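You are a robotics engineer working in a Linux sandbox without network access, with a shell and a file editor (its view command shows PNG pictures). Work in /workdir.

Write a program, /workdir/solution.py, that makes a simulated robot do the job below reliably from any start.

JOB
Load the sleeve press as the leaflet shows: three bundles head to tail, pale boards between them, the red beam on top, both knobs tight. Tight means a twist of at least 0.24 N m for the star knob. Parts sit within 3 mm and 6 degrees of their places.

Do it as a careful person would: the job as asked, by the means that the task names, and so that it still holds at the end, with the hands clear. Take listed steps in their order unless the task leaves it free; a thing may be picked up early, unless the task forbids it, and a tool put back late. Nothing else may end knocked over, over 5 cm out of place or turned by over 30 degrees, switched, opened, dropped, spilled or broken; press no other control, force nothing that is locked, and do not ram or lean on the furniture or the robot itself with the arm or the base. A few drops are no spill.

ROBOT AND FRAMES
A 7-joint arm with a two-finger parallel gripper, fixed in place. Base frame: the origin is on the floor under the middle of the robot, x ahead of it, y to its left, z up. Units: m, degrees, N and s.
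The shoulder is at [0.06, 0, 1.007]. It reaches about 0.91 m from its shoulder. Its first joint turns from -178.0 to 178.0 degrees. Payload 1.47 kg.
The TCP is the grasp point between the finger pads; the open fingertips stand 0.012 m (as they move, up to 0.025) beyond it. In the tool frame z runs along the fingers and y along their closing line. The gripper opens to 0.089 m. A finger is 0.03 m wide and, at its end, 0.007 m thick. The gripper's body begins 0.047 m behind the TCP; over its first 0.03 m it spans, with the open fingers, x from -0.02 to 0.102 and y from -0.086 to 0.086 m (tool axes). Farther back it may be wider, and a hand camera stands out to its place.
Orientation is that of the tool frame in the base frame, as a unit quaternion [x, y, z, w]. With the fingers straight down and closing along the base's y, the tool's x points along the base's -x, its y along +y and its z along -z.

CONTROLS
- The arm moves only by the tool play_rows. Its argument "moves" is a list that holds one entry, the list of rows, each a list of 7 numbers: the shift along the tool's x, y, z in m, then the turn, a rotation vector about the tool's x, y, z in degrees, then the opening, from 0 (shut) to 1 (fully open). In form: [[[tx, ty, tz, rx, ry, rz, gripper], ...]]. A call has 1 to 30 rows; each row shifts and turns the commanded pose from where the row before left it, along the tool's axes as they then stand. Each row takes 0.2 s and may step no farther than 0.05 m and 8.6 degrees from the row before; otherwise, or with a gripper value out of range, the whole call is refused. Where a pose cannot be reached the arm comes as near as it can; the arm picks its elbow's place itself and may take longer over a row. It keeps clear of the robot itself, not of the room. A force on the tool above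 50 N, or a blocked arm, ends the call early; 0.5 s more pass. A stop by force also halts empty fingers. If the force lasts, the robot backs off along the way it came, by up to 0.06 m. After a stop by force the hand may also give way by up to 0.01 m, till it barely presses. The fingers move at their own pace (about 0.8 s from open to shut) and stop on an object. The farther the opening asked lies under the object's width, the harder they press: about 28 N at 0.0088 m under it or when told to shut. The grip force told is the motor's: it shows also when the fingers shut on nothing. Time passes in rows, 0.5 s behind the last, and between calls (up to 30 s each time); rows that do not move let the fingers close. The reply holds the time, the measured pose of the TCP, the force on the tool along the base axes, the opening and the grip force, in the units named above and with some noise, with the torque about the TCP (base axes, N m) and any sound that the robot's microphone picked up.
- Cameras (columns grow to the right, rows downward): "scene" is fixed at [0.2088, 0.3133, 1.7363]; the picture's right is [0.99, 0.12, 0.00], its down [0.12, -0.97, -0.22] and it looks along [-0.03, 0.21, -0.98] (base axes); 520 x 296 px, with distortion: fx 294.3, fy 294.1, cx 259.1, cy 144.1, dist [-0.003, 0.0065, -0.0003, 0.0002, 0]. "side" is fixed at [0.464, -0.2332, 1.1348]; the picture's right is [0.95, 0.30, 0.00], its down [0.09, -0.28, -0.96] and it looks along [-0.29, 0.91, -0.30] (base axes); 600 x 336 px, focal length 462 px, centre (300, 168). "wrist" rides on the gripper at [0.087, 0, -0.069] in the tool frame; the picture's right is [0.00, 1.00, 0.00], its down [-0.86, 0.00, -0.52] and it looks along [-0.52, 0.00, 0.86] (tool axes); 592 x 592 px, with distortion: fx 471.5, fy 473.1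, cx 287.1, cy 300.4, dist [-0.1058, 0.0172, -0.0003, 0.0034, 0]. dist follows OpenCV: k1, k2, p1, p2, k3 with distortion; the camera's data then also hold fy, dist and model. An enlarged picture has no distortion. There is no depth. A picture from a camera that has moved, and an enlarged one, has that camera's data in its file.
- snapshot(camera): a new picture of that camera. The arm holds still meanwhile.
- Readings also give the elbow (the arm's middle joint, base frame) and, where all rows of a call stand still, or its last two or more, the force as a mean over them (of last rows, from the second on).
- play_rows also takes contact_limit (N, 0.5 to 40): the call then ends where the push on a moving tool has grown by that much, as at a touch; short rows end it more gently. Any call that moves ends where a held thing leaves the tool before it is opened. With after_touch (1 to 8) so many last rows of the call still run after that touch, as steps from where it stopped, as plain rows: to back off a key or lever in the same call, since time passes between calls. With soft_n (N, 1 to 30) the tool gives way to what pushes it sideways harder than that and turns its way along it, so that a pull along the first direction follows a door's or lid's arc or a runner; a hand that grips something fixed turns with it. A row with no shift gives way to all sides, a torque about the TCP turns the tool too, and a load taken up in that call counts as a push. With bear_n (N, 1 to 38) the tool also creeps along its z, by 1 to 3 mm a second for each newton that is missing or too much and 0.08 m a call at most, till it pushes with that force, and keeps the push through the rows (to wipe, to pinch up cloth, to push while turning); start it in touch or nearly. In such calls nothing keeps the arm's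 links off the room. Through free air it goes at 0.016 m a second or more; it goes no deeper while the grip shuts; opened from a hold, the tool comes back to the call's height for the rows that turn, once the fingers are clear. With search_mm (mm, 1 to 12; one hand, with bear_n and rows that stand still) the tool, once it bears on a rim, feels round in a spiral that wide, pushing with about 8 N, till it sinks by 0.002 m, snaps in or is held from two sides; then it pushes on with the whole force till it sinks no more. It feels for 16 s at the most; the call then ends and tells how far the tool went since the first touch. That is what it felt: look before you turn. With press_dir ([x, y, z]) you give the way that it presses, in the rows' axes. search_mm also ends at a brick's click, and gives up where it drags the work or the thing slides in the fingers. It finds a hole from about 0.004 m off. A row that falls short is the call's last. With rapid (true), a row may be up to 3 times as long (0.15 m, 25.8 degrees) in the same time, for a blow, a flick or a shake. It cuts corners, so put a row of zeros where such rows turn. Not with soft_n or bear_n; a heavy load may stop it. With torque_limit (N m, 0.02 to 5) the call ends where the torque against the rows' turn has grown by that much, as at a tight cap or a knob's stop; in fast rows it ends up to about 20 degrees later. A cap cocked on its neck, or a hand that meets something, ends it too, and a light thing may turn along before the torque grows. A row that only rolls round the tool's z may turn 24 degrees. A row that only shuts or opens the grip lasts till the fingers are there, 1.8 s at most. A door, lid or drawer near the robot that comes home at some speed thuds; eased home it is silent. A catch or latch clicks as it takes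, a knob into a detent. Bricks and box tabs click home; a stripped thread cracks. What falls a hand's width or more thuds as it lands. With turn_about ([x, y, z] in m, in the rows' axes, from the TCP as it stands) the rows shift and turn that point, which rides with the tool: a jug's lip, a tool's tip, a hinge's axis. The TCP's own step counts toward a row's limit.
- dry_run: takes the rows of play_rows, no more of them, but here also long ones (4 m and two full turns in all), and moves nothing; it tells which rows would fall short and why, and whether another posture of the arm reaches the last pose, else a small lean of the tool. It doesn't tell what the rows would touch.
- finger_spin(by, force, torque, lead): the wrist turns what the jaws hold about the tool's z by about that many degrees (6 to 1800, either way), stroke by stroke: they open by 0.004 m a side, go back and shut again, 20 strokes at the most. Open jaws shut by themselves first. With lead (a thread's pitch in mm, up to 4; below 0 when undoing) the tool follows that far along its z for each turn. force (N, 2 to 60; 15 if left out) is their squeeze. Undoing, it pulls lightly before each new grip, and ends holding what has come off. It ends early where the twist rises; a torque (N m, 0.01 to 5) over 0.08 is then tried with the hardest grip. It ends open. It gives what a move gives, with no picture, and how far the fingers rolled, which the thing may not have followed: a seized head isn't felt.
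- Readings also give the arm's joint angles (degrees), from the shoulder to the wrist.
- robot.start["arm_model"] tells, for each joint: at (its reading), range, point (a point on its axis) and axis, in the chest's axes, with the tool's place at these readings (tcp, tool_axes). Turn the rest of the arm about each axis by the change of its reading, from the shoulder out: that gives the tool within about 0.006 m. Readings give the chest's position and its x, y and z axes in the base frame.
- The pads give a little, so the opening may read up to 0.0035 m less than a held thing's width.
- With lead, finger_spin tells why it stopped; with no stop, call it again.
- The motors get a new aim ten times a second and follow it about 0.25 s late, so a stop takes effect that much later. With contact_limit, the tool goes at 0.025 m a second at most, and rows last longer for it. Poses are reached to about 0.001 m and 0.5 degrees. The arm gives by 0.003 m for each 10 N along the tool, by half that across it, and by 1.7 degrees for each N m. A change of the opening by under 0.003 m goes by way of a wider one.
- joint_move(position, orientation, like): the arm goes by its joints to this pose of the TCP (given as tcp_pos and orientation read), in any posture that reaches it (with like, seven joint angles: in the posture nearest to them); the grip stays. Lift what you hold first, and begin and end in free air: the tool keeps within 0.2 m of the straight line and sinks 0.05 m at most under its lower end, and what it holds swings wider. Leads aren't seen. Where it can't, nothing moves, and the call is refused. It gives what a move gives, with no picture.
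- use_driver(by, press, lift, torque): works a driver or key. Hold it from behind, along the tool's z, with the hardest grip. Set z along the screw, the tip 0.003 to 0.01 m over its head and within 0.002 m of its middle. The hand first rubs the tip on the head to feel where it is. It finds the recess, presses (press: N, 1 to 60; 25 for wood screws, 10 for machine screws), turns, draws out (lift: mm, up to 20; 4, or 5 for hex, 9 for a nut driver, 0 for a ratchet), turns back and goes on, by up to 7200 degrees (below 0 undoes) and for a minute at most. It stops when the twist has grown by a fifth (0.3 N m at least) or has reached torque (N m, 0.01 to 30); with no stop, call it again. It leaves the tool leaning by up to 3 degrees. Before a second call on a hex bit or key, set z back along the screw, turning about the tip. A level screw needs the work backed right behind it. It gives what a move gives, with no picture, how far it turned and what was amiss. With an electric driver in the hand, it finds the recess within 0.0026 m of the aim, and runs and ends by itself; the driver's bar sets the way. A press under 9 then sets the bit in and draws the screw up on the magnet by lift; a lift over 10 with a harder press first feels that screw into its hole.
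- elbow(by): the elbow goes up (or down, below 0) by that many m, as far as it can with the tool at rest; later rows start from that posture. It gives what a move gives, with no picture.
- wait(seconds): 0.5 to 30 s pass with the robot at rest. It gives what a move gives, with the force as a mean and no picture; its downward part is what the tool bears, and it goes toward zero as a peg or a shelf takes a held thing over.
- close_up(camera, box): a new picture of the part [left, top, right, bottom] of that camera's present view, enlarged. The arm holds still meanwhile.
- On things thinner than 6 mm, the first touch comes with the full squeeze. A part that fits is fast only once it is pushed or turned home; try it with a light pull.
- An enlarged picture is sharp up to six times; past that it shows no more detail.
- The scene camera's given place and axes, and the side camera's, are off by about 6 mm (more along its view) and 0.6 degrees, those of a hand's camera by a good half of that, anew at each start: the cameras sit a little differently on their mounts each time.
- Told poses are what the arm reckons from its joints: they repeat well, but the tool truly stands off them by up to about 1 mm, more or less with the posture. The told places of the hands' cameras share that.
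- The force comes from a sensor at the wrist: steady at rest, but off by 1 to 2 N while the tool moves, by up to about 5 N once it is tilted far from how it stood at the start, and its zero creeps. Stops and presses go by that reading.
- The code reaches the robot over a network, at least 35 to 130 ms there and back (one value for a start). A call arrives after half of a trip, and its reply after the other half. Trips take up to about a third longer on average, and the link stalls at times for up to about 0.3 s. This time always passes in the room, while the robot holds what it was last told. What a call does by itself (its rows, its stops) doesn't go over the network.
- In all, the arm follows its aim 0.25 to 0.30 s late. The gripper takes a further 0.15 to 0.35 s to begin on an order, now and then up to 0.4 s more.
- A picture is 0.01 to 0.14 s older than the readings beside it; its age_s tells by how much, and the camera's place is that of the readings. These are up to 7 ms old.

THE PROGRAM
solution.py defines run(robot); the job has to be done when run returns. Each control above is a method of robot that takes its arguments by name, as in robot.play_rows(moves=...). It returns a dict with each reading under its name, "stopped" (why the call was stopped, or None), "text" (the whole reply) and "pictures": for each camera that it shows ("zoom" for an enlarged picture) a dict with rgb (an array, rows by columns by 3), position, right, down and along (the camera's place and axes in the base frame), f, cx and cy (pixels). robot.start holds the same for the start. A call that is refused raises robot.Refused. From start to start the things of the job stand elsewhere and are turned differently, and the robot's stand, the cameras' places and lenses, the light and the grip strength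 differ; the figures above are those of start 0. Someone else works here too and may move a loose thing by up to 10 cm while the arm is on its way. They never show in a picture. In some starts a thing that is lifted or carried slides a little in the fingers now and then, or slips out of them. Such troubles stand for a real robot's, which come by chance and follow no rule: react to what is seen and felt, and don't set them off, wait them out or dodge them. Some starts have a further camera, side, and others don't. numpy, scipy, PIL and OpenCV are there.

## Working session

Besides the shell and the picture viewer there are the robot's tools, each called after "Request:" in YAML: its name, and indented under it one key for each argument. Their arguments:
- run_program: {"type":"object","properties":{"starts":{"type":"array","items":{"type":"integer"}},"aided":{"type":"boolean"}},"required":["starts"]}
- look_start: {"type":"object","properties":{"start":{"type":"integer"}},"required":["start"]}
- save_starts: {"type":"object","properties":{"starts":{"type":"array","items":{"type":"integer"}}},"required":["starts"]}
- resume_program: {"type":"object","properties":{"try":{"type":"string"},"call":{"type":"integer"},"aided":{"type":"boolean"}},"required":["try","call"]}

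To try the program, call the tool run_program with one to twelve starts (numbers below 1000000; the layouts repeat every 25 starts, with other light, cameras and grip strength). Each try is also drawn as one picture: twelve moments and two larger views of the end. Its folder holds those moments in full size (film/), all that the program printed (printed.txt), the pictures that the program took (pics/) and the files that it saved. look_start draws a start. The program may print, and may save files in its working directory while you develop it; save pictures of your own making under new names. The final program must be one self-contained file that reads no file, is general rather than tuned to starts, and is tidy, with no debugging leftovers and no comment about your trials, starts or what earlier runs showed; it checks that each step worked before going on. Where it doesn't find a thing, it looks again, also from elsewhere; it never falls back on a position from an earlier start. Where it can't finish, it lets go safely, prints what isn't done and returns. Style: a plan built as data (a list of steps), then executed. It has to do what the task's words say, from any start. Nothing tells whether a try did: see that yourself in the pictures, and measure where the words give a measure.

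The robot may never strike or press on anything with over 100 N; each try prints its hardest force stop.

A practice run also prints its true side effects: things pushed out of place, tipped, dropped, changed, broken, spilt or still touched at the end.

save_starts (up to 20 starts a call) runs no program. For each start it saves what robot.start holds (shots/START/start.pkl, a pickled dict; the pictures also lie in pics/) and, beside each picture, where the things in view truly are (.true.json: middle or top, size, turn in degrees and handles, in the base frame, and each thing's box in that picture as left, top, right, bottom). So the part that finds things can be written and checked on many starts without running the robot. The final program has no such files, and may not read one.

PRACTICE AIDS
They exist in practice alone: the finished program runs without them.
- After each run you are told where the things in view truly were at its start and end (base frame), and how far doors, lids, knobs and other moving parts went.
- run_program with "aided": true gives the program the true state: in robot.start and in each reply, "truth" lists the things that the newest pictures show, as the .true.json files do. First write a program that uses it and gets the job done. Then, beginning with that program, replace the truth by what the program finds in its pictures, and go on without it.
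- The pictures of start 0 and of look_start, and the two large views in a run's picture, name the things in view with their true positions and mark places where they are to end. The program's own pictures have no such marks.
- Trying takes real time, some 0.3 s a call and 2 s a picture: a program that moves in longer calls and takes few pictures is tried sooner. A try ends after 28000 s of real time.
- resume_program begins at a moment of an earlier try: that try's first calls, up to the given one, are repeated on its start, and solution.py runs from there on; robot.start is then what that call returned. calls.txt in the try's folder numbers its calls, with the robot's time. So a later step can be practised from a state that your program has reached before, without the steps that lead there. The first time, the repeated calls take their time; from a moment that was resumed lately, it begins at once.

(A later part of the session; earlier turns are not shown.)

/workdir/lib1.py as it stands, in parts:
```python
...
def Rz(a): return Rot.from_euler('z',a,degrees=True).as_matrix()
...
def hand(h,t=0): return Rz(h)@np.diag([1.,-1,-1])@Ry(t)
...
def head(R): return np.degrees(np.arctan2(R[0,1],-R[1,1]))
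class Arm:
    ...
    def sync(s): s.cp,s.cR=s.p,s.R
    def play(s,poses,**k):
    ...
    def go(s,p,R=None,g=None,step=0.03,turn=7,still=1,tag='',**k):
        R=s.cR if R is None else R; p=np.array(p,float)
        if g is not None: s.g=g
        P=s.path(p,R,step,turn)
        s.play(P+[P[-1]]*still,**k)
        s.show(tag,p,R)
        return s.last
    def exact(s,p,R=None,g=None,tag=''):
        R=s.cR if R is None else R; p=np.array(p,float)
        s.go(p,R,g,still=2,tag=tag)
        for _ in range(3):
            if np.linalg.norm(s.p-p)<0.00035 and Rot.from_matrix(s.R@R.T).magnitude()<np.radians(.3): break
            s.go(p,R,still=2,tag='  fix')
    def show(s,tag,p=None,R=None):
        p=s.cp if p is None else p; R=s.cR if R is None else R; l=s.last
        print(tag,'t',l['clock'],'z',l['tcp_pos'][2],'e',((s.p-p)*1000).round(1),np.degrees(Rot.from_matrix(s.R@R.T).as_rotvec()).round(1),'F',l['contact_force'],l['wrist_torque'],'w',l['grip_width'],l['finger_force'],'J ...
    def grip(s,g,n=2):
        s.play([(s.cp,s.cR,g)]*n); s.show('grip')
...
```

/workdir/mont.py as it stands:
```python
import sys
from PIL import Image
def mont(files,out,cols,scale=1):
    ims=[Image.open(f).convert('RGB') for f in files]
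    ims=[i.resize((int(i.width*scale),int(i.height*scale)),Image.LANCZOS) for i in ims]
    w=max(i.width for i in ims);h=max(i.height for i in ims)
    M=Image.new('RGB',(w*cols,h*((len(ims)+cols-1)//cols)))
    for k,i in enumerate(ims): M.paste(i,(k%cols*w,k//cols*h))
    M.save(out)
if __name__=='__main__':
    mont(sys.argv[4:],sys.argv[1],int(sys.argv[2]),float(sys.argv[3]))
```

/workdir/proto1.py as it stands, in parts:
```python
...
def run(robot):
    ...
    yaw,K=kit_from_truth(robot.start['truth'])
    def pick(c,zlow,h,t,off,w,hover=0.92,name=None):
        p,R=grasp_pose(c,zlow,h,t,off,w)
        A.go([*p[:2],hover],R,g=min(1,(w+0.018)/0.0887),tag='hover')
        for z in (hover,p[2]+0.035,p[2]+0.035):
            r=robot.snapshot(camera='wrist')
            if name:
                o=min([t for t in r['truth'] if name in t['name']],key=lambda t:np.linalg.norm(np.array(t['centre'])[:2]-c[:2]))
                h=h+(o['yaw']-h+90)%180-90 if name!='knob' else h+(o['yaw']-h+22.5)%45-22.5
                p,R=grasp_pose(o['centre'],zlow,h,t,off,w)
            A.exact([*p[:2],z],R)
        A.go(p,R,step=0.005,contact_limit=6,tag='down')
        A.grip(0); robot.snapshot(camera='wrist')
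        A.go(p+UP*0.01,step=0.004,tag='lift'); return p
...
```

Request:
run_program:
  starts: [0]
  aided: true

```text
start 0: the program ran to its end; ended at 298 s after 227 calls; force stops 0; side effects: fp knob0 is still touched; picture: runs/009_start0/film.png
truly, at the start (base frame, m): yellow strapped bundle middle [0.054, 0.634, 0.762], turned -42.0 degrees; pale pressing board middle [0.122, 0.804, 0.767], turned 45.0 degrees; yellow strapped bundle middle [0.189, 0.5, 0.762], turned -47.0 degrees; pale pressing board middle [0.182, 0.744, 0.767], turned 45.0 degrees; yellow strapped bundle middle [0.323, 0.366, 0.762], turned -41.0 degrees; red beam middle [0.431, 0.495, 0.77], turned 45.0 degrees; star knob middle [0.456, 0.4, 0.762], turned -45.0 degrees; star knob middle [0.526, 0.468, 0.762], turned -37.0 degrees; press kit board middle [0.272, 0.583, 0.751], turned -45.0 degrees; iron press bed middle [0.293, 0.605, 0.816], turned -45.0 degrees
truly, at the end (base frame, m): yellow strapped bundle middle [0.056, 0.633, 0.762], turned -42.0 degrees; pale pressing board middle [0.294, 0.606, 0.803], turned 135.0 degrees; yellow strapped bundle middle [0.293, 0.605, 0.788], turned 135.0 degrees; pale pressing board middle [0.293, 0.606, 0.773], turned 135.0 degrees; yellow strapped bundle middle [0.296, 0.603, 0.818], turned -45.0 degrees; red beam middle [0.293, 0.605, 0.836], turned 135.0 degrees; star knob middle [0.36, 0.537, 0.893], turned -135.0 degrees; star knob middle [0.526, 0.468, 0.762], turned -37.0 degrees; iron press bed middle [0.294, 0.605, 0.816], turned -45.0 degrees; press kit board middle [0.272, 0.583, 0.751], turned -45.0 degrees; press leaflet middle [0.47, 0.824, 0.873], turned -44.0 degrees
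2] S 0.512
  fix t 272.0 z 0.9202 e [-0.4  0.   0.2] [-0.1 -0.2 -0.1] F [0.1, 0.4, 0.0] [-0.06, 0.02, 0.01] w 0.054 0.1 J [ 54  20 -10  99   4  61 -92] S 0.512
  fix t 273.2 z 0.9191 e [ 0.6  0.2 -0.9] [-0.1 -0.2 -0.1] F [-0.1, 0.3, 0.1] [-0.05, -0.01, 0.01] w 0.054 0.0 J [ 54  20 -10  99   4  61 -92] S 0.512
 t 275.2 z 0.8198 e [-1.1  0.4  0.3] [-0.1  0.1  0.4] F [0.0, 0.4, 0.1] [-0.04, 0.0, 0.0] w 0.054 0.2 J [ 54  28 -10 105   7  48 -94] S 0.491
  fix t 276.4 z 0.8198 e [-0.1 -0.6  0.3] [-0.1  0.1 -0. ] F [-0.1, 0.5, 0.2] [-0.06, -0.01, 0.01] w 0.054 0.0 J [ 54  28 -10 105   7  48 -94] S 0.491
  fix t 277.7 z 0.8197 e [0.9 0.6 0.2] [-0.1  0.1 -0. ] F [-0.2, 0.6, 0.1] [-0.08, -0.02, 0.0] w 0.054 0.0 J [ 54  28 -10 104   7  48 -94] S 0.492
  fix t 278.9 z 0.8189 e [-0.3  0.3 -0.6] [ 0.  -0.3 -0. ] F [-0.1, 0.3, 0.3] [-0.04, 0.0, 0.0] w 0.054 0.0 J [ 55  28 -10 105   6  47 -94] S 0.49
 t 280.3 z 0.8196 e [-0.4 -0.5  0.1] [ 0.  -0.3 -0. ] F [0.0, 0.3, 0.2] [-0.04, 0.01, 0.01] w 0.054 0.0 J [ 55  28 -10 105   6  47 -94] S 0.489
  fix t 281.6 z 0.8195 e [ 0.3 -0.3  0. ] [ 0.5  0.3 -0.1] F [-0.1, 0.5, 0.1] [-0.06, -0.01, 0.0] w 0.054 0.1 J [ 54  28 -10 105   7  47 -94] S 0.49
  fix t 282.8 z 0.8195 e [ 0.2 -0.2  0. ] [-0.1  0.1 -0. ] F [-0.1, 0.4, 0.1] [-0.05, -0.01, 0.01] w 0.054 0.0 J [ 54  28 -10 105   7  48 -94] S 0.491
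down t 285.3 z 0.7842 e [-0.3  0.3 -0.3] [-0.1 -0.2 -0.1] F [0.0, 0.3, 0.2] [-0.03, 0.01, 0.0] w 0.054 0.1 J [ 54  32  -9 106   7  43 -94] S 0.487
grip t 286.9 z 0.7841 e [0. 0. 0.] [0. 0. 0.] F [-0.2, 0.4, 0.3] [-0.04, -0.02, 0.01] w 0.036 28.0 J [ 54  32  -9 106   7  43 -94] S 0.487
lift t 288.5 z 0.7948 e [0.4 0.3 0.3] [0. 0. 0.] F [0.0, 0.3, -0.1] [-0.04, 0.0, 0.0] w 0.036 27.7 J [ 54  31  -9 106   6  44 -94] S 0.488
 t 290.3 z 0.9249 e [-0.7 -0.3 -0.1] [0. 0. 0.] F [-0.2, 0.3, -0.1] [-0.04, -0.01, 0.0] w 0.036 28.0 J [ 56  20 -12  98   4  62 -92] S 0.513
 t 294.0 z 0.915 e [-0.3 -0.3  0. ] [-0.2  0.2  0.6] F [-0.2, 0.3, -0.1] [-0.04, -0.02, 0.0] w 0.036 27.9 J [ 76  32 -20  83  12  67   8] S 0.562
  fix t 295.2 z 0.9149 e [-0.3 -0.5 -0.1] [-0.1 -0.3 -0.4] F [-0.2, 0.3, 0.1] [-0.04, -0.02, 0.0] w 0.036 28.1 J [ 76  32 -20  83  11  66  10] S 0.561
  fix t 296.5 z 0.9148 e [ 0.9  0.7 -0.2] [0.3 0.2 0.2] F [-0.1, 0.5, 0.0] [-0.06, 0.0, 0.0] w 0.036 27.7 J [ 75  32 -20  83  12  66   9] S 0.562
  fix t 297.7 z 0.9147 e [ 0.1 -0.3 -0.3] [-0.1 -0.3  0. ] F [-0.1, 0.5, 0.1] [-0.07, 0.0, 0.0] w 0.036 27.6 J [ 76  32 -20  83  11  66   9] S 0.561
```

```bash
cd /workdir; grep -E "^(set|   )" runs/009_start0/printed.txt | cut -c1-135 | head -60; tail -3 runs/009_start0/calls.txt
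```

```text
   !! stopped in row 6: the held thing left the tool; the commanded pose is now the measured one
set t 33.1 z 0.7951 e [ 0.1 -0.6  0.2] [-0.4 -0.  -0. ] F [-0.3, -0.5, 1.8] [-0.05, -0.04, 0.0] w 0.0 22.2 J [ 68  43  -4  86  20  49 -
   truth [([0.056, 0.633, 0.762], -42.0, 0), ([0.189, 0.5, 0.762], -47.0, 0), ([0.323, 0.366, 0.762], -41.0, 0)]
set t 75.2 z 0.8057 e [-0.   0.9 -0. ] [-0.1 -0.  -0.1] F [0.0, 0.2, -0.6] [-0.04, -0.03, 0.02] w 0.056 27.6 J [ 66  42  -2  87  27  48
   truth [([0.122, 0.804, 0.767], 45.0, 0), ([0.293, 0.606, 0.773], 135.0, 0), ([0.272, 0.583, 0.751], -45.0, 0)]
set t 118.3 z 0.8244 e [-0.4 -0.3 -0.5] [-0.1  0.1  0.3] F [0.0, 0.4, 0.2] [-0.08, -0.02, 0.02] w 0.0455 28.2 J [ 69  40  -5  86  20  5
   truth [([0.056, 0.633, 0.762], -42.0, 0), ([0.292, 0.605, 0.788], 135.0, 0), ([0.323, 0.366, 0.762], -41.0, 0)]
set t 150.4 z 0.7824 e [ 0.3 -0.1  1.9] [-0.   0.1  0. ] F [0.2, 1.6, 2.9] [-0.09, 0.0, -0.01] w 0.056 28.2 J [111  61 -37  80  12  22 
   truth [([0.183, 0.744, 0.767], 45.0, 0), ([0.293, 0.606, 0.773], 135.0, 0), ([0.272, 0.583, 0.751], -45.0, 0)]
set t 187.3 z 0.8348 e [ 0.1  0.3 -0.9] [ 0.2 -0.1  0.1] F [0.5, 0.2, -0.7] [-0.08, 0.02, 0.03] w 0.056 27.4 J [ 64  39   1  87  24  50
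   truth [([0.293, 0.606, 0.803], 135.0, 0), ([0.293, 0.606, 0.773], 135.0, 0), ([0.272, 0.583, 0.751], -45.0, 0)]
set t 223.1 z 0.8547 e [ 0.4  0.2 -0.2] [-0.2  0.  -0.2] F [0.3, 0.3, -0.3] [-0.06, 0.04, 0.03] w 0.0452 27.9 J [ 65  38   0  84  15  5
   truth [([0.056, 0.633, 0.762], -42.0, 0), ([0.293, 0.606, 0.788], 135.0, 0), ([0.295, 0.603, 0.818], -45.0, 0)]
set t 262.1 z 0.8681 e [0.6 0.6 0.4] [-0.2  0.   0. ] F [-0.1, 0.5, -3.5] [-0.04, 0.0, 0.02] w 0.04 28.3 J [ 63  37   1  85  22  54 -83
   truth [([0.293, 0.605, 0.836], 135.0, 0)]
225 296.5 s play_rows
226 297.7 s play_rows
227 297.9 s snapshot
```

```bash
cd /workdir; grep -B5 -A2 "held thing" runs/009_start0/printed.txt | cut -c1-150; python3 - <<'E'
p=open('proto1.py').read()
p=p.replace("    def pick(c,","""    def pick(*a,**k):
        for i in range(3):
            pick1(*a,**k)
            A.go([*A.cp[:2],a[6] if len(a)>6 else 0.92],tag='up')
            if A.last['grip_width']>0.02 and not A.last['stopped']: return
    def pick1(c,""")
p=p.replace("A.exact([*p[:2],z],R)","A.go([*p[:2],z],R)")
open('proto1.py','w').write(p)
open('solution.py','w').write(open('lib1.py').read()+p)
E
```

```text
 t 13.6 z 0.8155 e [ 0.2  0.4 -0.4] [ 0.3  0.4 -0. ] F [0.2, 0.1, 0.3] [-0.01, 0.01, 0.0] w 0.0648 0.0 J [ 86  35   2  96  15  41 -61] S 0.521
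  fix t 14.9 z 0.816 e [ 0.  -0.3  0.1] [-0.  -0.2  0.1] F [0.0, 0.1, 0.1] [-0.02, -0.01, -0.01] w 0.0648 0.0 J [ 87  35   1  96  14  41 -60] S 0.521
down t 17.3 z 0.7807 e [-0.3 -0.1 -0.2] [-0.1 -0.2  0. ] F [0.0, 0.2, 0.3] [-0.04, -0.03, 0.01] w 0.0648 0.1 J [ 88  39   0  96  16  38 -62] S 0.521
grip t 19.5 z 0.7809 e [0. 0. 0.] [0. 0. 0.] F [0.1, 0.0, 0.4] [-0.02, 0.01, 0.01] w 0.0455 28.3 J [ 88  39   0  96  16  38 -62] S 0.521
lift t 21.1 z 0.7911 e [-0.3 -0.8  0.2] [0. 0. 0.] F [0.1, -0.1, -0.5] [0.0, 0.0, 0.0] w 0.0455 27.7 J [ 88  38   0  96  15  39 -62] S 0.52
   !! stopped in row 6: the held thing left the tool; the commanded pose is now the measured one
up t 23.1 z 0.9207 e [0.6 0.4 0.7] [ 0.2 -0.1 -0. ] F [0.0, 0.1, 0.1] [-0.02, -0.01, 0.01] w 0.0 22.7 J [ 88  27  -2  91  13  54 -58] S 0.539
carry t 25.7 z 0.9196 e [ 0.6 -0.5 -0.4] [ 0.1  0.  -0.1] F [-0.1, 0.0, 0.1] [-0.01, -0.02, 0.0] w 0.0 22.6 J [ 68  34  -5  80  17  63 -78] S 0.569
```

Request:
run_program:
  starts: [0]
  aided: true

```text
start 0: the program ran to its end; ended at 255 s after 198 calls; force stops 0; side effects: fp knob0 is still touched; picture: runs/010_start0/film.png
truly, at the start (base frame, m): yellow strapped bundle middle [0.054, 0.634, 0.762], turned -42.0 degrees; pale pressing board middle [0.122, 0.804, 0.767], turned 45.0 degrees; yellow strapped bundle middle [0.189, 0.5, 0.762], turned -47.0 degrees; pale pressing board middle [0.182, 0.744, 0.767], turned 45.0 degrees; yellow strapped bundle middle [0.323, 0.366, 0.762], turned -41.0 degrees; red beam middle [0.431, 0.495, 0.77], turned 45.0 degrees; star knob middle [0.456, 0.4, 0.762], turned -45.0 degrees; star knob middle [0.526, 0.468, 0.762], turned -37.0 degrees; press kit board middle [0.272, 0.583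, 0.751], turned -45.0 degrees; iron press bed middle [0.293, 0.605, 0.816], turned -45.0 degrees
truly, at the end (base frame, m): yellow strapped bundle middle [0.294, 0.606, 0.778], turned -45.0 degrees; pale pressing board middle [0.293, 0.606, 0.823], turned 135.0 degrees; yellow strapped bundle middle [0.295, 0.606, 0.808], turned 135.0 degrees; pale pressing board middle [0.294, 0.606, 0.793], turned 135.0 degrees; yellow strapped bundle middle [0.294, 0.604, 0.838], turned -46.0 degrees; red beam middle [0.294, 0.604, 0.856], turned 135.0 degrees; star knob middle [0.362, 0.537, 0.894], turned -129.0 degrees; star knob middle [0.526, 0.468, 0.762], turned -37.0 degrees; iron press bed middle [0.294, 0.605, 0.816], turned -45.0 degrees; press kit board middle [0.272, 0.583, 0.751], turned -45.0 degrees; press leaflet middle [0.47, 0.824, 0.873], turned -44.0 degrees
row 11: the force on the tool changed by as much as was asked; the commanded pose now lies on the row's line, as far along as the tool got
set t 228.4 z 0.8766 e [-0.4  0.   8.9] [-0.4 -0.4 -0.1] F [0.1, 0.5, -0.8] [-0.09, 0.06, 0.03] w 0.04 27.6 J [ 61  36   5  85  19  54 -81] S 0.555
grip t 230.0 z 0.8766 e [0. 0. 0.] [0. 0. 0.] F [0.1, 0.6, 0.4] [-0.09, -0.01, 0.03] w 0.0556 0.1 J [ 61  36   5  85  19  54 -81] S 0.554
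off t 231.3 z 0.92 e [ 0.1 -1.1  0. ] [0.4 0.  0.6] F [0.2, 0.6, 0.2] [-0.1, 0.01, 0.04] w 0.0556 0.0 J [ 60  33   5  82  18  59 -80] S 0.562
   truth [([0.294, 0.604, 0.856], 135.0, 0)]
hover t 234.2 z 0.9195 e [-0.7 -0.3 -0.5] [-0.1  0.4 -0. ] F [0.1, 0.6, -0.1] [-0.09, 0.02, 0.01] w 0.0544 0.0 J [ 52  20  -7  99   3  62 -92] S 0.513
 t 235.4 z 0.9205 e [-0.2 -0.5  0.5] [ 0.1 -0.  -0. ] F [0.2, 0.7, 0.0] [-0.1, 0.03, 0.0] w 0.0544 0.0 J [ 52  20  -7  99   3  61 -92] S 0.512
 t 237.2 z 0.8191 e [ 0.6 -0.4 -0.4] [ 0.  0. -0.] F [0.1, 0.6, 0.0] [-0.07, 0.01, 0.01] w 0.0544 0.0 J [ 50  28  -6 105   4  47 -92] S 0.491
 t 238.4 z 0.8194 e [-0.6  0.5 -0.1] [ 0.1 -0.  -0. ] F [0.1, 0.6, 0.1] [-0.09, 0.02, 0.0] w 0.0544 0.1 J [ 50  28  -6 105   4  47 -92] S 0.49
down t 240.6 z 0.7844 e [ 0.6 -0.4 -0.1] [-0.4 -0.1 -0. ] F [0.1, 0.6, 0.1] [-0.09, 0.02, 0.0] w 0.0544 0.1 J [ 50  32  -5 106   3  43 -92] S 0.489
grip t 242.8 z 0.7844 e [0. 0. 0.] [0. 0. 0.] F [0.0, 0.7, 0.2] [-0.1, 0.02, 0.0] w 0.036 27.4 J [ 50  32  -5 106   3  43 -92] S 0.489
lift t 244.4 z 0.7948 e [0.3 0.6 0.3] [-0.  -0.  -0.1] F [0.2, 0.6, -0.1] [-0.08, 0.03, 0.0] w 0.036 27.5 J [ 50  31  -5 105   3  45 -92] S 0.49
up t 246.2 z 0.9202 e [ 0.4 -0.5  0.2] [0. 0. 0.] F [0.1, 0.7, 0.0] [-0.11, 0.01, 0.0] w 0.0356 26.9 J [ 52  20  -7  98   2  62 -91] S 0.514
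 t 247.3 z 0.9246 e [-0.4 -0.3 -0.4] [-0.  -0.1  0.2] F [0.1, 0.6, -0.2] [-0.09, 0.02, 0.0] w 0.0356 27.4 J [ 52  20  -7  98   2  62 -91] S 0.515
 t 250.9 z 0.9156 e [0.3 0.3 0.6] [ 0.   0.  -0.1] F [0.0, 0.6, 0.1] [-0.1, 0.01, 0.01] w 0.0356 27.6 J [ 72  32 -16  83   9  66  11] S 0.562
  fix t 252.2 z 0.9144 e [ 0.4  0.4 -0.6] [-0.   0.1 -0.1] F [0.0, 0.5, -0.1] [-0.08, 0.0, 0.01] w 0.0356 26.7 J [ 72  32 -15  83   9  66  11] S 0.562
  fix t 253.4 z 0.9153 e [-0.7  0.2  0.3] [-0.   0.1 -0.1] F [0.2, 0.6, -0.1] [-0.08, 0.04, 0.01] w 0.0356 27.0 J [ 72  32 -15  83   9  66  11] S 0.562
  fix t 254.7 z 0.9154 e [ 0.6 -0.8  0.4] [-0.   0.1 -0.1] F [0.0, 0.7, 0.1] [-0.1, 0.01, 0.0] w 0.0356 26.7 J [ 72  32 -15  83   9  66  11] S 0.562
```

```bash
cd /workdir; grep -E "^(   )" runs/010_start0/printed.txt | cut -c1-135 | head -60; tail -3 runs/010_start0/calls.txt
```

```text
   truth [([0.294, 0.605, 0.778], -45.0, 0), ([0.189, 0.5, 0.762], -47.0, 0), ([0.323, 0.366, 0.762], -41.0, 0)]
   truth [([0.122, 0.804, 0.767], 45.0, 0), ([0.293, 0.606, 0.793], 135.0, 0), ([0.272, 0.583, 0.751], -45.0, 0)]
   truth [([0.294, 0.605, 0.778], -45.0, 0), ([0.294, 0.605, 0.808], 135.0, 0), ([0.323, 0.366, 0.762], -41.0, 0)]
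   truth [([0.182, 0.744, 0.767], 45.0, 0), ([0.294, 0.606, 0.793], 135.0, 0), ([0.272, 0.583, 0.751], -45.0, 0)]
   !! stopped in row 2: the held thing left the tool; the commanded pose is now the measured one
   truth [([0.294, 0.605, 0.823], 135.0, 0), ([0.294, 0.606, 0.793], 135.0, 0), ([0.272, 0.583, 0.751], -45.0, 0)]
   truth [([0.294, 0.606, 0.778], -45.0, 0), ([0.295, 0.606, 0.808], 135.0, 0), ([0.295, 0.603, 0.839], -45.0, 0)]
   !! stopped in row 11: the force on the tool changed by as much as was asked; the commanded pose now lies on the row's line, as far a
   truth [([0.294, 0.604, 0.856], 135.0, 0)]
196 253.4 s play_rows
197 254.7 s play_rows
198 254.8 s snapshot
```

```bash
cd /workdir; cat lib1.py > solution.py; cat >> solution.py <<'E'
def ex(r): return ' / '.join(l for l in r['text'].split('\n') if l.split(':')[0] not in ('clock','tcp_pos','orientation','contact_force','wrist_torque','grip_width','finger_force','joint angles','elbow','chest position','chest axes',"joints allow a turn about the tool's z of"))
def kn(robot):
    r=robot.snapshot(camera='wrist'); print('   ',[t for t in r['truth'] if 'knob' in t['name']][0])
def run(robot):
    A=Arm(robot); A.g=0
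    c=np.array([0.2935,0.6053,0])+Rz(-45)@[0.095,0,0]
    kn(robot)
    A.exact([c[0],c[1],0.914],hand(45))
    A.go([c[0],c[1],0.895],step=0.001,contact_limit=3,tag='touch'); kn(robot)
    r=A.play([(A.cp,A.cR,0)]*5,bear_n=5); A.show('bear'); kn(robot)
    for k in range(8):
        A.last=r=robot.finger_spin(by=900 if k else 360,lead=1.25,torque=0.35); A.sync(); A.show('spin'); print('  ',ex(r)); kn(robot)
        if 'twist' in r['text'] and k>3: break
    robot.close_up(camera='side',box=[330,120,450,200])
E
```

```text
(no output)
```

Request:
resume_program:
  try: "010_start0"
  call: 198
  aided: true

```text
start 0: the program ran to its end; ended at 468 s after 20 calls; force stops 0; side effects: none; picture: runs/011_start0/film.png
truly, at the start (base frame, m): yellow strapped bundle middle [0.054, 0.634, 0.762], turned -42.0 degrees; pale pressing board middle [0.122, 0.804, 0.767], turned 45.0 degrees; yellow strapped bundle middle [0.189, 0.5, 0.762], turned -47.0 degrees; pale pressing board middle [0.182, 0.744, 0.767], turned 45.0 degrees; yellow strapped bundle middle [0.323, 0.366, 0.762], turned -41.0 degrees; red beam middle [0.431, 0.495, 0.77], turned 45.0 degrees; star knob middle [0.456, 0.4, 0.762], turned -45.0 degrees; star knob middle [0.526, 0.468, 0.762], turned -37.0 degrees; press kit board middle [0.272, 0.583, 0.751], turned -45.0 degrees; iron press bed middle [0.293, 0.605, 0.816], turned -45.0 degrees
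truly, at the end (base frame, m): yellow strapped bundle middle [0.294, 0.606, 0.778], turned -45.0 degrees; pale pressing board middle [0.293, 0.606, 0.823], turned 135.0 degrees; yellow strapped bundle middle [0.295, 0.607, 0.808], turned 135.0 degrees; pale pressing board middle [0.294, 0.607, 0.793], turned 135.0 degrees; yellow strapped bundle middle [0.294, 0.604, 0.838], turned -46.0 degrees; red beam middle [0.294, 0.604, 0.86], turned 135.0 degrees; star knob middle [0.36, 0.538, 0.875], turned 59.0 degrees; star knob middle [0.526, 0.468, 0.762], turned -37.0 degrees; iron press bed middle [0.294, 0.605, 0.816], turned -45.0 degrees; press kit board middle [0.272, 0.583, 0.751], turned -45.0 degrees; press leaflet middle [0.47, 0.824, 0.873], turned -44.0 degrees
ed pose now lies on the row's line, as far along as the tool got
touch t 261.8 z 0.9114 e [ 0.5 -0.1 16.4] [-0.   0.1  0. ] F [0.0, 0.3, 0.7] [-0.07, 0.01, 0.01] w 0.0356 27.2 J [ 72  32 -15  83   9  66  10] S 0.562
    {'name': 'star knob', 'centre': [0.362, 0.539, 0.89], 'size': [0.036, 0.036, 0.021], 'yaw': -128.0, 'tilt': 0, 'foot_top_z': [0.879, 0.901]}
bear t 263.6 z 0.9114 e [0. 0. 0.] [0. 0. 0.] F [0.0, -0.8, 5.4] [-0.09, 0.0, 0.0] w 0.0356 27.2 J [ 72  32 -15  83   9  66  10] S 0.561
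    {'name': 'star knob', 'centre': [0.362, 0.539, 0.89], 'size': [0.036, 0.036, 0.021], 'yaw': -128.0, 'tilt': 0, 'foot_top_z': [0.879, 0.901]}
spin t 293.5 z 0.9031 e [0. 0. 0.] [0. 0. 0.] F [0.0, 0.4, 0.2] [-0.05, 0.0, 0.01] w 0.0533 0.1 J [60 32  0 84  1 64 15] S 0.558
   mean force: [-0.19, 0.51, 0.23] / fingers rolled: 360.0 / strokes: 4
    {'name': 'star knob', 'centre': [0.36, 0.538, 0.881], 'size': [0.036, 0.036, 0.021], 'yaw': -122.0, 'tilt': 0, 'foot_top_z': [0.871, 0.892]}
spin t 362.0 z 0.9002 e [0. 0. 0.] [0. 0. 0.] F [-0.2, 0.3, 0.4] [-0.04, -0.02, 0.0] w 0.052 0.1 J [48 32 16 85 -7 64 20] S 0.557
   mean force: [-0.21, 0.26, 0.3] / fingers rolled: 900.0 / strokes: 7
    {'name': 'star knob', 'centre': [0.36, 0.538, 0.878], 'size': [0.036, 0.036, 0.021], 'yaw': 59.0, 'tilt': 0, 'foot_top_z': [0.868, 0.889]}
spin t 428.7 z 0.8967 e [0. 0. 0.] [0. 0. 0.] F [-0.1, 0.5, 0.5] [-0.05, 0.0, 0.0] w 0.052 0.0 J [46 33 19 85 -9 63 21] S 0.556
   mean force: [-0.04, 0.43, 0.43] / fingers rolled: 900.0 / strokes: 7
    {'name': 'star knob', 'centre': [0.36, 0.538, 0.875], 'size': [0.036, 0.036, 0.021], 'yaw': -121.0, 'tilt': 0, 'foot_top_z': [0.865, 0.886]}
spin t 455.2 z 0.8968 e [0. 0. 0.] [0. 0. 0.] F [0.0, 0.4, 0.4] [-0.04, 0.01, 0.0] w 0.052 0.0 J [ 45  34  20  84 -10  64  13] S 0.557
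   mean force: [-0.1, 0.52, 0.39] / fingers rolled: 153.0 / strokes: 4 / stopped: the twist at the wrist rose to the torque asked for
    {'name': 'star knob', 'centre': [0.36, 0.538, 0.875], 'size': [0.036, 0.036, 0.021], 'yaw': 68.0, 'tilt': 0, 'foot_top_z': [0.864, 0.885]}
spin t 468.1 z 0.897 e [0. 0. 0.] [0. 0. 0.] F [0.0, 0.3, 0.5] [-0.03, 0.01, 0.0] w 0.052 0.1 J [ 46  33  19  85 -10  64  21] S 0.557
   mean force: [-0.06, 0.38, 0.45] / fingers rolled: 1.0 / strokes: 2 / stopped: the twist at the wrist rose to the torque asked for
    {'name': 'star knob', 'centre': [0.36, 0.538, 0.875], 'size': [0.036, 0.036, 0.021], 'yaw': 59.0, 'tilt': 0, 'foot_top_z': [0.864, 0.885]}
```

```bash
cd /workdir; cat runs/011_start0/calls.txt | tail -22 | tr '\n' ';'; F=($(ls runs/011_start0/pics/*.png)); python3 mont.py /tmp/a.png 4 0.75 ${F[-9]} ${F[-8]} ${F[-6]} ${F[-1]}
cat lib1.py > solution.py; cat >> solution.py <<'E'
def ex(r): return ' / '.join(l for l in r['text'].split('\n') if l.split(':')[0] not in ('clock','tcp_pos','orientation','contact_force','wrist_torque','grip_width','finger_force','joint angles','elbow','chest position','chest axes',"joints allow a turn about the tool's z of"))
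def kn(robot,cam='side'):
    r=robot.snapshot(camera=cam); print('   ',[(t['centre'],t['yaw'],t['tilt'],t['foot_top_z']) for t in r['truth'] if 'knob' in t['name'] or 'beam' in t['name']]); return r['truth']
def run(robot):
    A=Arm(robot)
    K=lambda x,y,z:np.array([0.2935,0.6053,z])+Rz(-45)@[x,y,0]
    A.go([*A.cp[:2],0.93])
    A.go(K(.261,.068,0.93),hand(53)); A.exact(K(.261,.068,0.81))
    k=[t for t in kn(robot,'wrist') if 'knob' in t['name'] and t['centre'][2]<0.8][0]
    A.exact([*k['centre'][:2],0.81]);A.go([*k['centre'][:2],0.7845],step=0.005,contact_limit=5); A.grip(0)
    A.go([*A.cp[:2],0.925]); A.exact(K(-.095,0.0015,0.915),hand(45)); kn(robot)
    A.go(K(-.095,0.0015,0.895),step=0.001,contact_limit=3,tag='touch'); kn(robot)
    r=A.play([(A.cp,A.cR,0)]*5,bear_n=8,search_mm=4); A.show('search'); kn(robot)
    for by in (360,900):
        A.last=r=robot.finger_spin(by=by,lead=1.25,torque=0.1); A.sync(); A.show('spin'); print('  ',ex(r)); kn(robot)
E
```

```text
197 254.7 s play_rows;198 254.8 s snapshot;199 254.9 s snapshot;200 256.2 s play_rows;201 257.5 s play_rows;202 258.7 s play_rows;203 260.0 s play_rows;204 261.8 s play_rows;205 261.9 s snapshot;206 263.6 s play_rows;207 263.7 s snapshot;208 293.5 s finger_spin;209 293.6 s snapshot;210 362.0 s finger_spin;211 362.1 s snapshot;212 428.7 s finger_spin;213 428.9 s snapshot;214 455.2 s finger_spin;215 455.3 s snapshot;216 468.1 s finger_spin;217 468.2 s snapshot;218 468.4 s close_up;
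```

View /tmp/a.png

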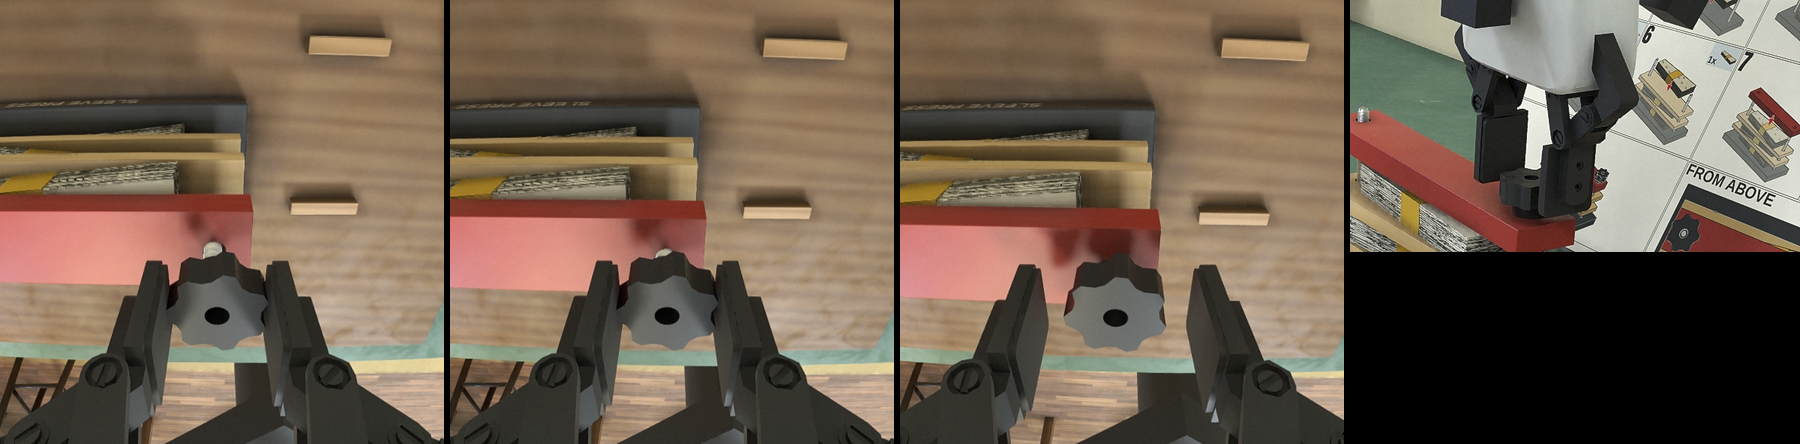

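Request:
resume_program:
  try: "011_start0"
  call: 211
  aided: true

```text
start 0: the program ran to its end; ended at 485 s after 24 calls; force stops 0; side effects: none; picture: runs/012_start0/film.png
truly, at the start (base frame, m): yellow strapped bundle middle [0.054, 0.634, 0.762], turned -42.0 degrees; pale pressing board middle [0.122, 0.804, 0.767], turned 45.0 degrees; yellow strapped bundle middle [0.189, 0.5, 0.762], turned -47.0 degrees; pale pressing board middle [0.182, 0.744, 0.767], turned 45.0 degrees; yellow strapped bundle middle [0.323, 0.366, 0.762], turned -41.0 degrees; red beam middle [0.431, 0.495, 0.77], turned 45.0 degrees; star knob middle [0.456, 0.4, 0.762], turned -45.0 degrees; star knob middle [0.526, 0.468, 0.762], turned -37.0 degrees; press kit board middle [0.272, 0.583, 0.751], turned -45.0 degrees; iron press bed middle [0.293, 0.605, 0.816], turned -45.0 degrees
truly, at the end (base frame, m): yellow strapped bundle middle [0.294, 0.606, 0.778], turned -45.0 degrees; pale pressing board middle [0.293, 0.606, 0.823], turned 135.0 degrees; yellow strapped bundle middle [0.295, 0.607, 0.808], turned 135.0 degrees; pale pressing board middle [0.294, 0.607, 0.793], turned 135.0 degrees; yellow strapped bundle middle [0.294, 0.604, 0.838], turned -46.0 degrees; red beam middle [0.294, 0.604, 0.857], turned 135.0 degrees; star knob middle [0.36, 0.538, 0.878], turned 60.0 degrees; star knob middle [0.227, 0.672, 0.878], turned 134.0 degrees; iron press bed middle [0.294, 0.605, 0.816], turned -45.0 degrees; press kit board middle [0.272, 0.583, 0.751], turned -45.0 degrees; press leaflet middle [0.47, 0.824, 0.873], turned -44.0 degrees
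[-0.3  0.3  0. ] F [0.0, 0.6, 0.0] [-0.07, 0.0, 0.0] w 0.036 27.2 J [37 42 13 64 -9 74 -4] S 0.608
 t 380.3 z 0.9148 e [-0.1  0.5 -0.2] [0.1 0.  0.1] F [0.0, 0.1, 0.1] [-0.01, 0.02, 0.0] w 0.036 28.1 J [ 70  55  15  45 -12  82  35] S 0.637
  fix t 381.5 z 0.9148 e [ 0.3 -0.5 -0.2] [0.2 0.1 0.1] F [0.3, 0.4, 0.5] [-0.05, 0.05, 0.0] w 0.036 28.0 J [ 70  54  15  46 -12  81  35] S 0.636
  fix t 382.8 z 0.9158 e [0.1 0.6 0.8] [-0.3  0.1 -0.3] F [-0.2, 0.2, 0.2] [-0.02, -0.01, 0.0] w 0.036 28.0 J [ 70  56  14  42 -12  83  36] S 0.639
  fix t 384.0 z 0.9145 e [-0.7 -0.6 -0.5] [ 0.3 -0.4  0. ] F [-0.1, 0.4, 0.3] [-0.05, 0.0, 0.0] w 0.036 28.1 J [ 70  54  14  46 -12  81  36] S 0.635
    [([0.294, 0.604, 0.856], 135.0, 0, [0.848, 0.865]), ([0.36, 0.538, 0.878], 60.0, 0, [0.868, 0.889]), ([0.227, 0.673, 0.892], -45.0, 0, [0.882, 0.903])]
   !! stopped in row 6: the force on the tool changed by as much as was asked; the commanded pose now lies on the row's line, as far along as the tool got
touch t 385.9 z 0.9122 e [-0.5 -0.4 17.2] [-0.1 -0.  -0. ] F [0.0, 0.4, 1.1] [-0.04, 0.0, 0.01] w 0.036 28.4 J [ 70  54  14  47 -12  80  36] S 0.635
    [([0.294, 0.604, 0.856], 135.0, 0, [0.848, 0.865]), ([0.36, 0.538, 0.878], 60.0, 0, [0.868, 0.889]), ([0.227, 0.673, 0.89], -45.0, 0, [0.879, 0.901])]
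   !! the tool went since the first touch: [0.0, -0.0019, -0.0078] / stopped in row 5: it sank and bears again, or is held from two sides; the commanded pose is now the measured one
search t 390.1 z 0.9043 e [0. 0. 0.] [0. 0. 0.] F [-0.2, 0.7, 1.0] [-0.04, -0.02, 0.0] w 0.036 28.2 J [ 69  53  15  49 -12  79  36] S 0.631
    [([0.294, 0.604, 0.856], 135.0, 0, [0.848, 0.865]), ([0.36, 0.538, 0.878], 60.0, 0, [0.868, 0.889]), ([0.227, 0.672, 0.882], -44.0, 0, [0.872, 0.893])]
spin t 419.3 z 0.9039 e [0. 0. 0.] [0. 0. 0.] F [-0.1, 0.4, 0.5] [-0.03, 0.0, -0.01] w 0.054 0.0 J [ 70  53  13  50 -11  78  36] S 0.631
   mean force: [-0.1, 0.41, 0.5] / fingers rolled: 360.0 / strokes: 4
    [([0.294, 0.604, 0.856], 135.0, 0, [0.848, 0.865]), ([0.36, 0.538, 0.878], 60.0, 0, [0.868, 0.889]), ([0.227, 0.672, 0.881], -45.0, 0, [0.87, 0.891])]
spin t 485.2 z 0.901 e [0. 0. 0.] [0. 0. 0.] F [0.0, 0.6, 0.4] [-0.06, 0.02, 0.0] w 0.054 0.2 J [ 71  53  11  50 -10  78  36] S 0.631
   mean force: [-0.14, 0.65, 0.33] / fingers rolled: 900.0 / strokes: 7
    [([0.294, 0.604, 0.857], 135.0, 0, [0.848, 0.865]), ([0.36, 0.538, 0.878], 60.0, 0, [0.868, 0.889]), ([0.227, 0.672, 0.878], 134.0, 0, [0.867, 0.888])]
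```

```bash
cd /workdir; grep -v "  fix" runs/012_start0/printed.txt | cut -c1-230 | head -60; tail -3 runs/012_start0/calls.txt
```

```text
 t 361.9 z 0.9306 e [0.5 0.4 0.6] [0. 0. 0.] F [-0.1, 0.2, 0.4] [-0.02, -0.01, 0.0] w 0.052 0.1 J [49 31 16 81 -8 68 20] S 0.567
 t 364.1 z 0.9289 e [-0.  -0.3 -1.1] [0.1 0.1 0.2] F [-0.3, 0.3, 0.2] [-0.03, -0.04, 0.0] w 0.052 0.0 J [37 42 13 63 -9 75 -4] S 0.609
 t 365.9 z 0.8105 e [-0.4 -0.   0.5] [-0.2  0.1  0. ] F [-0.1, 0.3, 0.1] [-0.04, 0.0, 0.0] w 0.052 0.2 J [ 37  48  12  73 -10  60  -3] S 0.587
    [([0.294, 0.604, 0.856], 135.0, 0, [0.848, 0.865]), ([0.36, 0.538, 0.878], 60.0, 0, [0.868, 0.889]), ([0.526, 0.468, 0.762], -36.0, 0, [0.752, 0.773])]
 t 371.1 z 0.8098 e [ 0.1  0.1 -0.2] [0. 0. 0.] F [-0.2, 0.2, 0.5] [0.0, -0.02, 0.0] w 0.052 0.1 J [ 37  48  12  73 -10  60  -3] S 0.587
 t 373.1 z 0.7844 e [ 0.4 -0.7 -0.1] [ 0.4 -0.3 -0.2] F [-0.2, 0.3, 0.5] [-0.03, 0.0, 0.0] w 0.052 0.1 J [ 37  50  12  75 -11  56  -2] S 0.582
grip t 374.8 z 0.7847 e [0. 0. 0.] [0. 0. 0.] F [-0.1, 0.5, 0.7] [-0.03, 0.03, 0.0] w 0.036 28.3 J [ 37  50  12  75 -11  56  -2] S 0.582
 t 376.6 z 0.9253 e [1.5 0.8 0.3] [-0.3  0.3  0. ] F [0.0, 0.6, 0.0] [-0.07, 0.0, 0.0] w 0.036 27.2 J [37 42 13 64 -9 74 -4] S 0.608
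 t 380.3 z 0.9148 e [-0.1  0.5 -0.2] [0.1 0.  0.1] F [0.0, 0.1, 0.1] [-0.01, 0.02, 0.0] w 0.036 28.1 J [ 70  55  15  45 -12  82  35] S 0.637
    [([0.294, 0.604, 0.856], 135.0, 0, [0.848, 0.865]), ([0.36, 0.538, 0.878], 60.0, 0, [0.868, 0.889]), ([0.227, 0.673, 0.892], -45.0, 0, [0.882, 0.903])]
   !! stopped in row 6: the force on the tool changed by as much as was asked; the commanded pose now lies on the row's line, as far along as the tool got
touch t 385.9 z 0.9122 e [-0.5 -0.4 17.2] [-0.1 -0.  -0. ] F [0.0, 0.4, 1.1] [-0.04, 0.0, 0.01] w 0.036 28.4 J [ 70  54  14  47 -12  80  36] S 0.635
    [([0.294, 0.604, 0.856], 135.0, 0, [0.848, 0.865]), ([0.36, 0.538, 0.878], 60.0, 0, [0.868, 0.889]), ([0.227, 0.673, 0.89], -45.0, 0, [0.879, 0.901])]
   !! the tool went since the first touch: [0.0, -0.0019, -0.0078] / stopped in row 5: it sank and bears again, or is held from two sides; the commanded pose is now the measured one
search t 390.1 z 0.9043 e [0. 0. 0.] [0. 0. 0.] F [-0.2, 0.7, 1.0] [-0.04, -0.02, 0.0] w 0.036 28.2 J [ 69  53  15  49 -12  79  36] S 0.631
    [([0.294, 0.604, 0.856], 135.0, 0, [0.848, 0.865]), ([0.36, 0.538, 0.878], 60.0, 0, [0.868, 0.889]), ([0.227, 0.672, 0.882], -44.0, 0, [0.872, 0.893])]
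spin t 419.3 z 0.9039 e [0. 0. 0.] [0. 0. 0.] F [-0.1, 0.4, 0.5] [-0.03, 0.0, -0.01] w 0.054 0.0 J [ 70  53  13  50 -11  78  36] S 0.631
   mean force: [-0.1, 0.41, 0.5] / fingers rolled: 360.0 / strokes: 4
    [([0.294, 0.604, 0.856], 135.0, 0, [0.848, 0.865]), ([0.36, 0.538, 0.878], 60.0, 0, [0.868, 0.889]), ([0.227, 0.672, 0.881], -45.0, 0, [0.87, 0.891])]
spin t 485.2 z 0.901 e [0. 0. 0.] [0. 0. 0.] F [0.0, 0.6, 0.4] [-0.06, 0.02, 0.0] w 0.054 0.2 J [ 71  53  11  50 -10  78  36] S 0.631
   mean force: [-0.14, 0.65, 0.33] / fingers rolled: 900.0 / strokes: 7
    [([0.294, 0.604, 0.857], 135.0, 0, [0.848, 0.865]), ([0.36, 0.538, 0.878], 60.0, 0, [0.868, 0.889]), ([0.227, 0.672, 0.878], 134.0, 0, [0.867, 0.888])]
233 419.4 s snapshot
234 485.2 s finger_spin
235 485.3 s snapshot
```

```bash
cd /workdir; cat lib1.py > solution.py; cat >> solution.py <<'E'
def ex(r): return ' / '.join(l for l in r['text'].split('\n') if l.split(':')[0] not in ('clock','tcp_pos','orientation','contact_force','wrist_torque','grip_width','finger_force','joint angles','elbow','chest position','chest axes',"joints allow a turn about the tool's z of"))
def kn(robot,cam='side'):
    r=robot.snapshot(camera=cam); print('   ',[(t['centre'][2],t['yaw'],t['foot_top_z']) for t in r['truth'] if 'knob' in t['name'] or 'beam' in t['name']]); return r['truth']
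def run(robot):
    A=Arm(robot); A.show=lambda *a,**k:None
    K=lambda x,y,z:np.array([0.2935,0.6053,z])+Rz(-45)@[x,y,0]
    def stroke(steps,d):
        A.grip(0.054/0.0887,1); h=head(A.cR); 
        A.go(A.cp,hand(h+d*steps)); A.grip(0)
        out=[]
        for k in range(steps):
            r=A.play([(A.cp,hand(head(A.cR)-d),0)]*3,torque_limit=0.45)
            out.append((round(head(A.R)),r['wrist_torque'][2],r['contact_force'][2]))
            if r['stopped']: break
        print(out)
        A.grip(0.054/0.0887,1)
        return r['stopped']
    A.last=r=robot.finger_spin(by=630,lead=1.25,torque=0.1); A.sync(); print('  ',ex(r)); kn(robot)
    A.go([*A.cp[:2],0.93]); A.go(K(.095,0,0.93),hand(60)); A.exact(K(.095,0,.92)); A.go(K(.095,0,0.9),step=0.005,contact_limit=4)
    A.last=r=robot.finger_spin(by=630,lead=1.25,torque=0.1); A.sync(); print('  ',ex(r)); kn(robot)
    for it in range(4):
        for x in (.095,-.095):
            k=[t for t in kn(robot) if 'knob' in t['name']][0 if x>0 else 1]
            h=20+(k['yaw']-20+22.5)%45-22.5
            A.go([*A.cp[:2],0.93]); A.go(K(x,0,0.93),hand(h)); A.exact(K(x,0,.92)); A.go(K(x,0,0.897),step=0.005,contact_limit=4)
            print('knob',x); stroke(9,15)
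    kn(robot)
E
```

```text
(no output)
```

Request:
resume_program:
  try: "012_start0"
  call: 235
  aided: true

```text
start 0: the program ran to its end; ended at 816 s after 161 calls; force stops 0; side effects: none; picture: runs/013_start0/film.png
truly, at the start (base frame, m): yellow strapped bundle middle [0.054, 0.634, 0.762], turned -42.0 degrees; pale pressing board middle [0.122, 0.804, 0.767], turned 45.0 degrees; yellow strapped bundle middle [0.189, 0.5, 0.762], turned -47.0 degrees; pale pressing board middle [0.182, 0.744, 0.767], turned 45.0 degrees; yellow strapped bundle middle [0.323, 0.366, 0.762], turned -41.0 degrees; red beam middle [0.431, 0.495, 0.77], turned 45.0 degrees; star knob middle [0.456, 0.4, 0.762], turned -45.0 degrees; star knob middle [0.526, 0.468, 0.762], turned -37.0 degrees; press kit board middle [0.272, 0.583, 0.751], turned -45.0 degrees; iron press bed middle [0.293, 0.605, 0.816], turned -45.0 degrees
truly, at the end (base frame, m): yellow strapped bundle middle [0.293, 0.606, 0.778], turned -46.0 degrees; pale pressing board middle [0.294, 0.606, 0.823], turned 135.0 degrees; yellow strapped bundle middle [0.294, 0.607, 0.808], turned 135.0 degrees; pale pressing board middle [0.293, 0.606, 0.793], turned 135.0 degrees; yellow strapped bundle middle [0.296, 0.595, 0.838], turned -45.0 degrees; red beam middle [0.294, 0.604, 0.856], turned 136.0 degrees; star knob middle [0.36, 0.539, 0.875], turned 165.0 degrees; star knob middle [0.227, 0.672, 0.875], turned 7.0 degrees; iron press bed middle [0.293, 0.605, 0.816], turned -45.0 degrees; press kit board middle [0.272, 0.583, 0.751], turned -45.0 degrees; press leaflet middle [0.47, 0.824, 0.873], turned -44.0 degrees
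5, 0.886])]
   mean force: [0.02, 0.64, 0.4] / fingers rolled: 630.0 / strokes: 5
    [(0.857, 135.0, [0.848, 0.865]), (0.876, 150.0, [0.866, 0.887]), (0.876, -122.0, [0.865, 0.886])]
    [(0.857, 135.0, [0.848, 0.865]), (0.876, 150.0, [0.866, 0.887]), (0.876, -122.0, [0.865, 0.886])]
knob 0.095
[(135, -0.02, 0.3), (120, -0.02, 0.3), (105, 0.03, 1.5), (90, 0.03, 1.6), (75, 0.03, 1.1), (60, 0.02, 0.7), (45, 0.03, 0.6), (30, 0.03, 1.0), (15, 0.03, 0.5)]
    [(0.857, 135.0, [0.848, 0.865]), (0.876, 15.0, [0.865, 0.886]), (0.876, -122.0, [0.865, 0.886])]
knob -0.095
[(133, -0.01, 0.1), (118, -0.03, 0.3), (104, 0.03, 0.3), (88, 0.02, 0.4), (73, 0.02, 0.4), (58, 0.03, 0.3), (43, 0.03, 0.3), (28, 0.04, 0.2), (13, 0.02, 0.2)]
    [(0.857, 135.0, [0.848, 0.865]), (0.876, 15.0, [0.865, 0.886])]
knob 0.095
[(135, -0.01, 0.3), (120, 0.01, 0.2), (105, 0.02, 0.8), (90, 0.04, 0.2), (75, 0.03, 0.3), (60, 0.04, 0.9), (45, 0.03, 0.9), (30, 0.03, 0.8), (15, 0.02, 0.2)]
    [(0.857, 135.0, [0.848, 0.865]), (0.875, -120.0, [0.865, 0.886]), (0.875, 103.0, [0.865, 0.886])]
knob -0.095
[(133, 0.02, 0.2), (118, 0.01, 0.2), (103, -0.03, 0.1), (88, -0.02, 0.3), (73, 0.01, 0.2), (58, 0.05, 0.2), (43, 0.13, 0.2), (28, -0.13, 0.1), (13, 0.07, -5.1)]
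    [(0.857, 135.0, [0.848, 0.865]), (0.875, -108.0, [0.865, 0.886])]
knob 0.095
   !! stopped in row 3: the torque grew by the amount asked; the commanded pose is now the measured one
[(147, 0.04, -0.1), (132, -0.04, 0.0), (116, 0.07, 0.5), (102, -0.09, 0.0), (87, 0.14, 0.8), (78, -0.15, 0.0)]
    [(0.856, 135.0, [0.848, 0.865]), (0.875, -176.0, [0.865, 0.886]), (0.875, -43.0, [0.864, 0.885])]
knob -0.095
   !! stopped in row 3: the torque grew by the amount asked; the commanded pose is now the measured one
[(121, -0.03, 0.1), (109, 0.18, 8.0)]
    [(0.857, 136.0, [0.848, 0.865]), (0.875, -115.0, [0.865, 0.886]), (0.875, -18.0, [0.864, 0.885])]
knob 0.095
   !! stopped in row 3: the torque grew by the amount asked; the commanded pose is now the measured one
[(140, -0.06, 0.2), (125, 0.0, 2.0), (110, 0.07, 0.2), (95, 0.07, 0.3), (80, 0.16, 0.2), (66, 0.31, 0.9), (50, 0.24, 0.2), (35, 0.0, 0.1), (26, -0.09, 0.3)]
    [(0.856, 136.0, [0.848, 0.865]), (0.875, 165.0, [0.864, 0.886]), (0.875, 7.0, [0.864, 0.885])]
knob -0.095
   !! stopped in row 2: the torque grew by the amount asked; the commanded pose is now the measured one
[(138, -0.05, 0.3)]
    [(0.856, 136.0, [0.848, 0.865]), (0.875, 165.0, [0.864, 0.886]), (0.875, 7.0, [0.864, 0.885])]
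```

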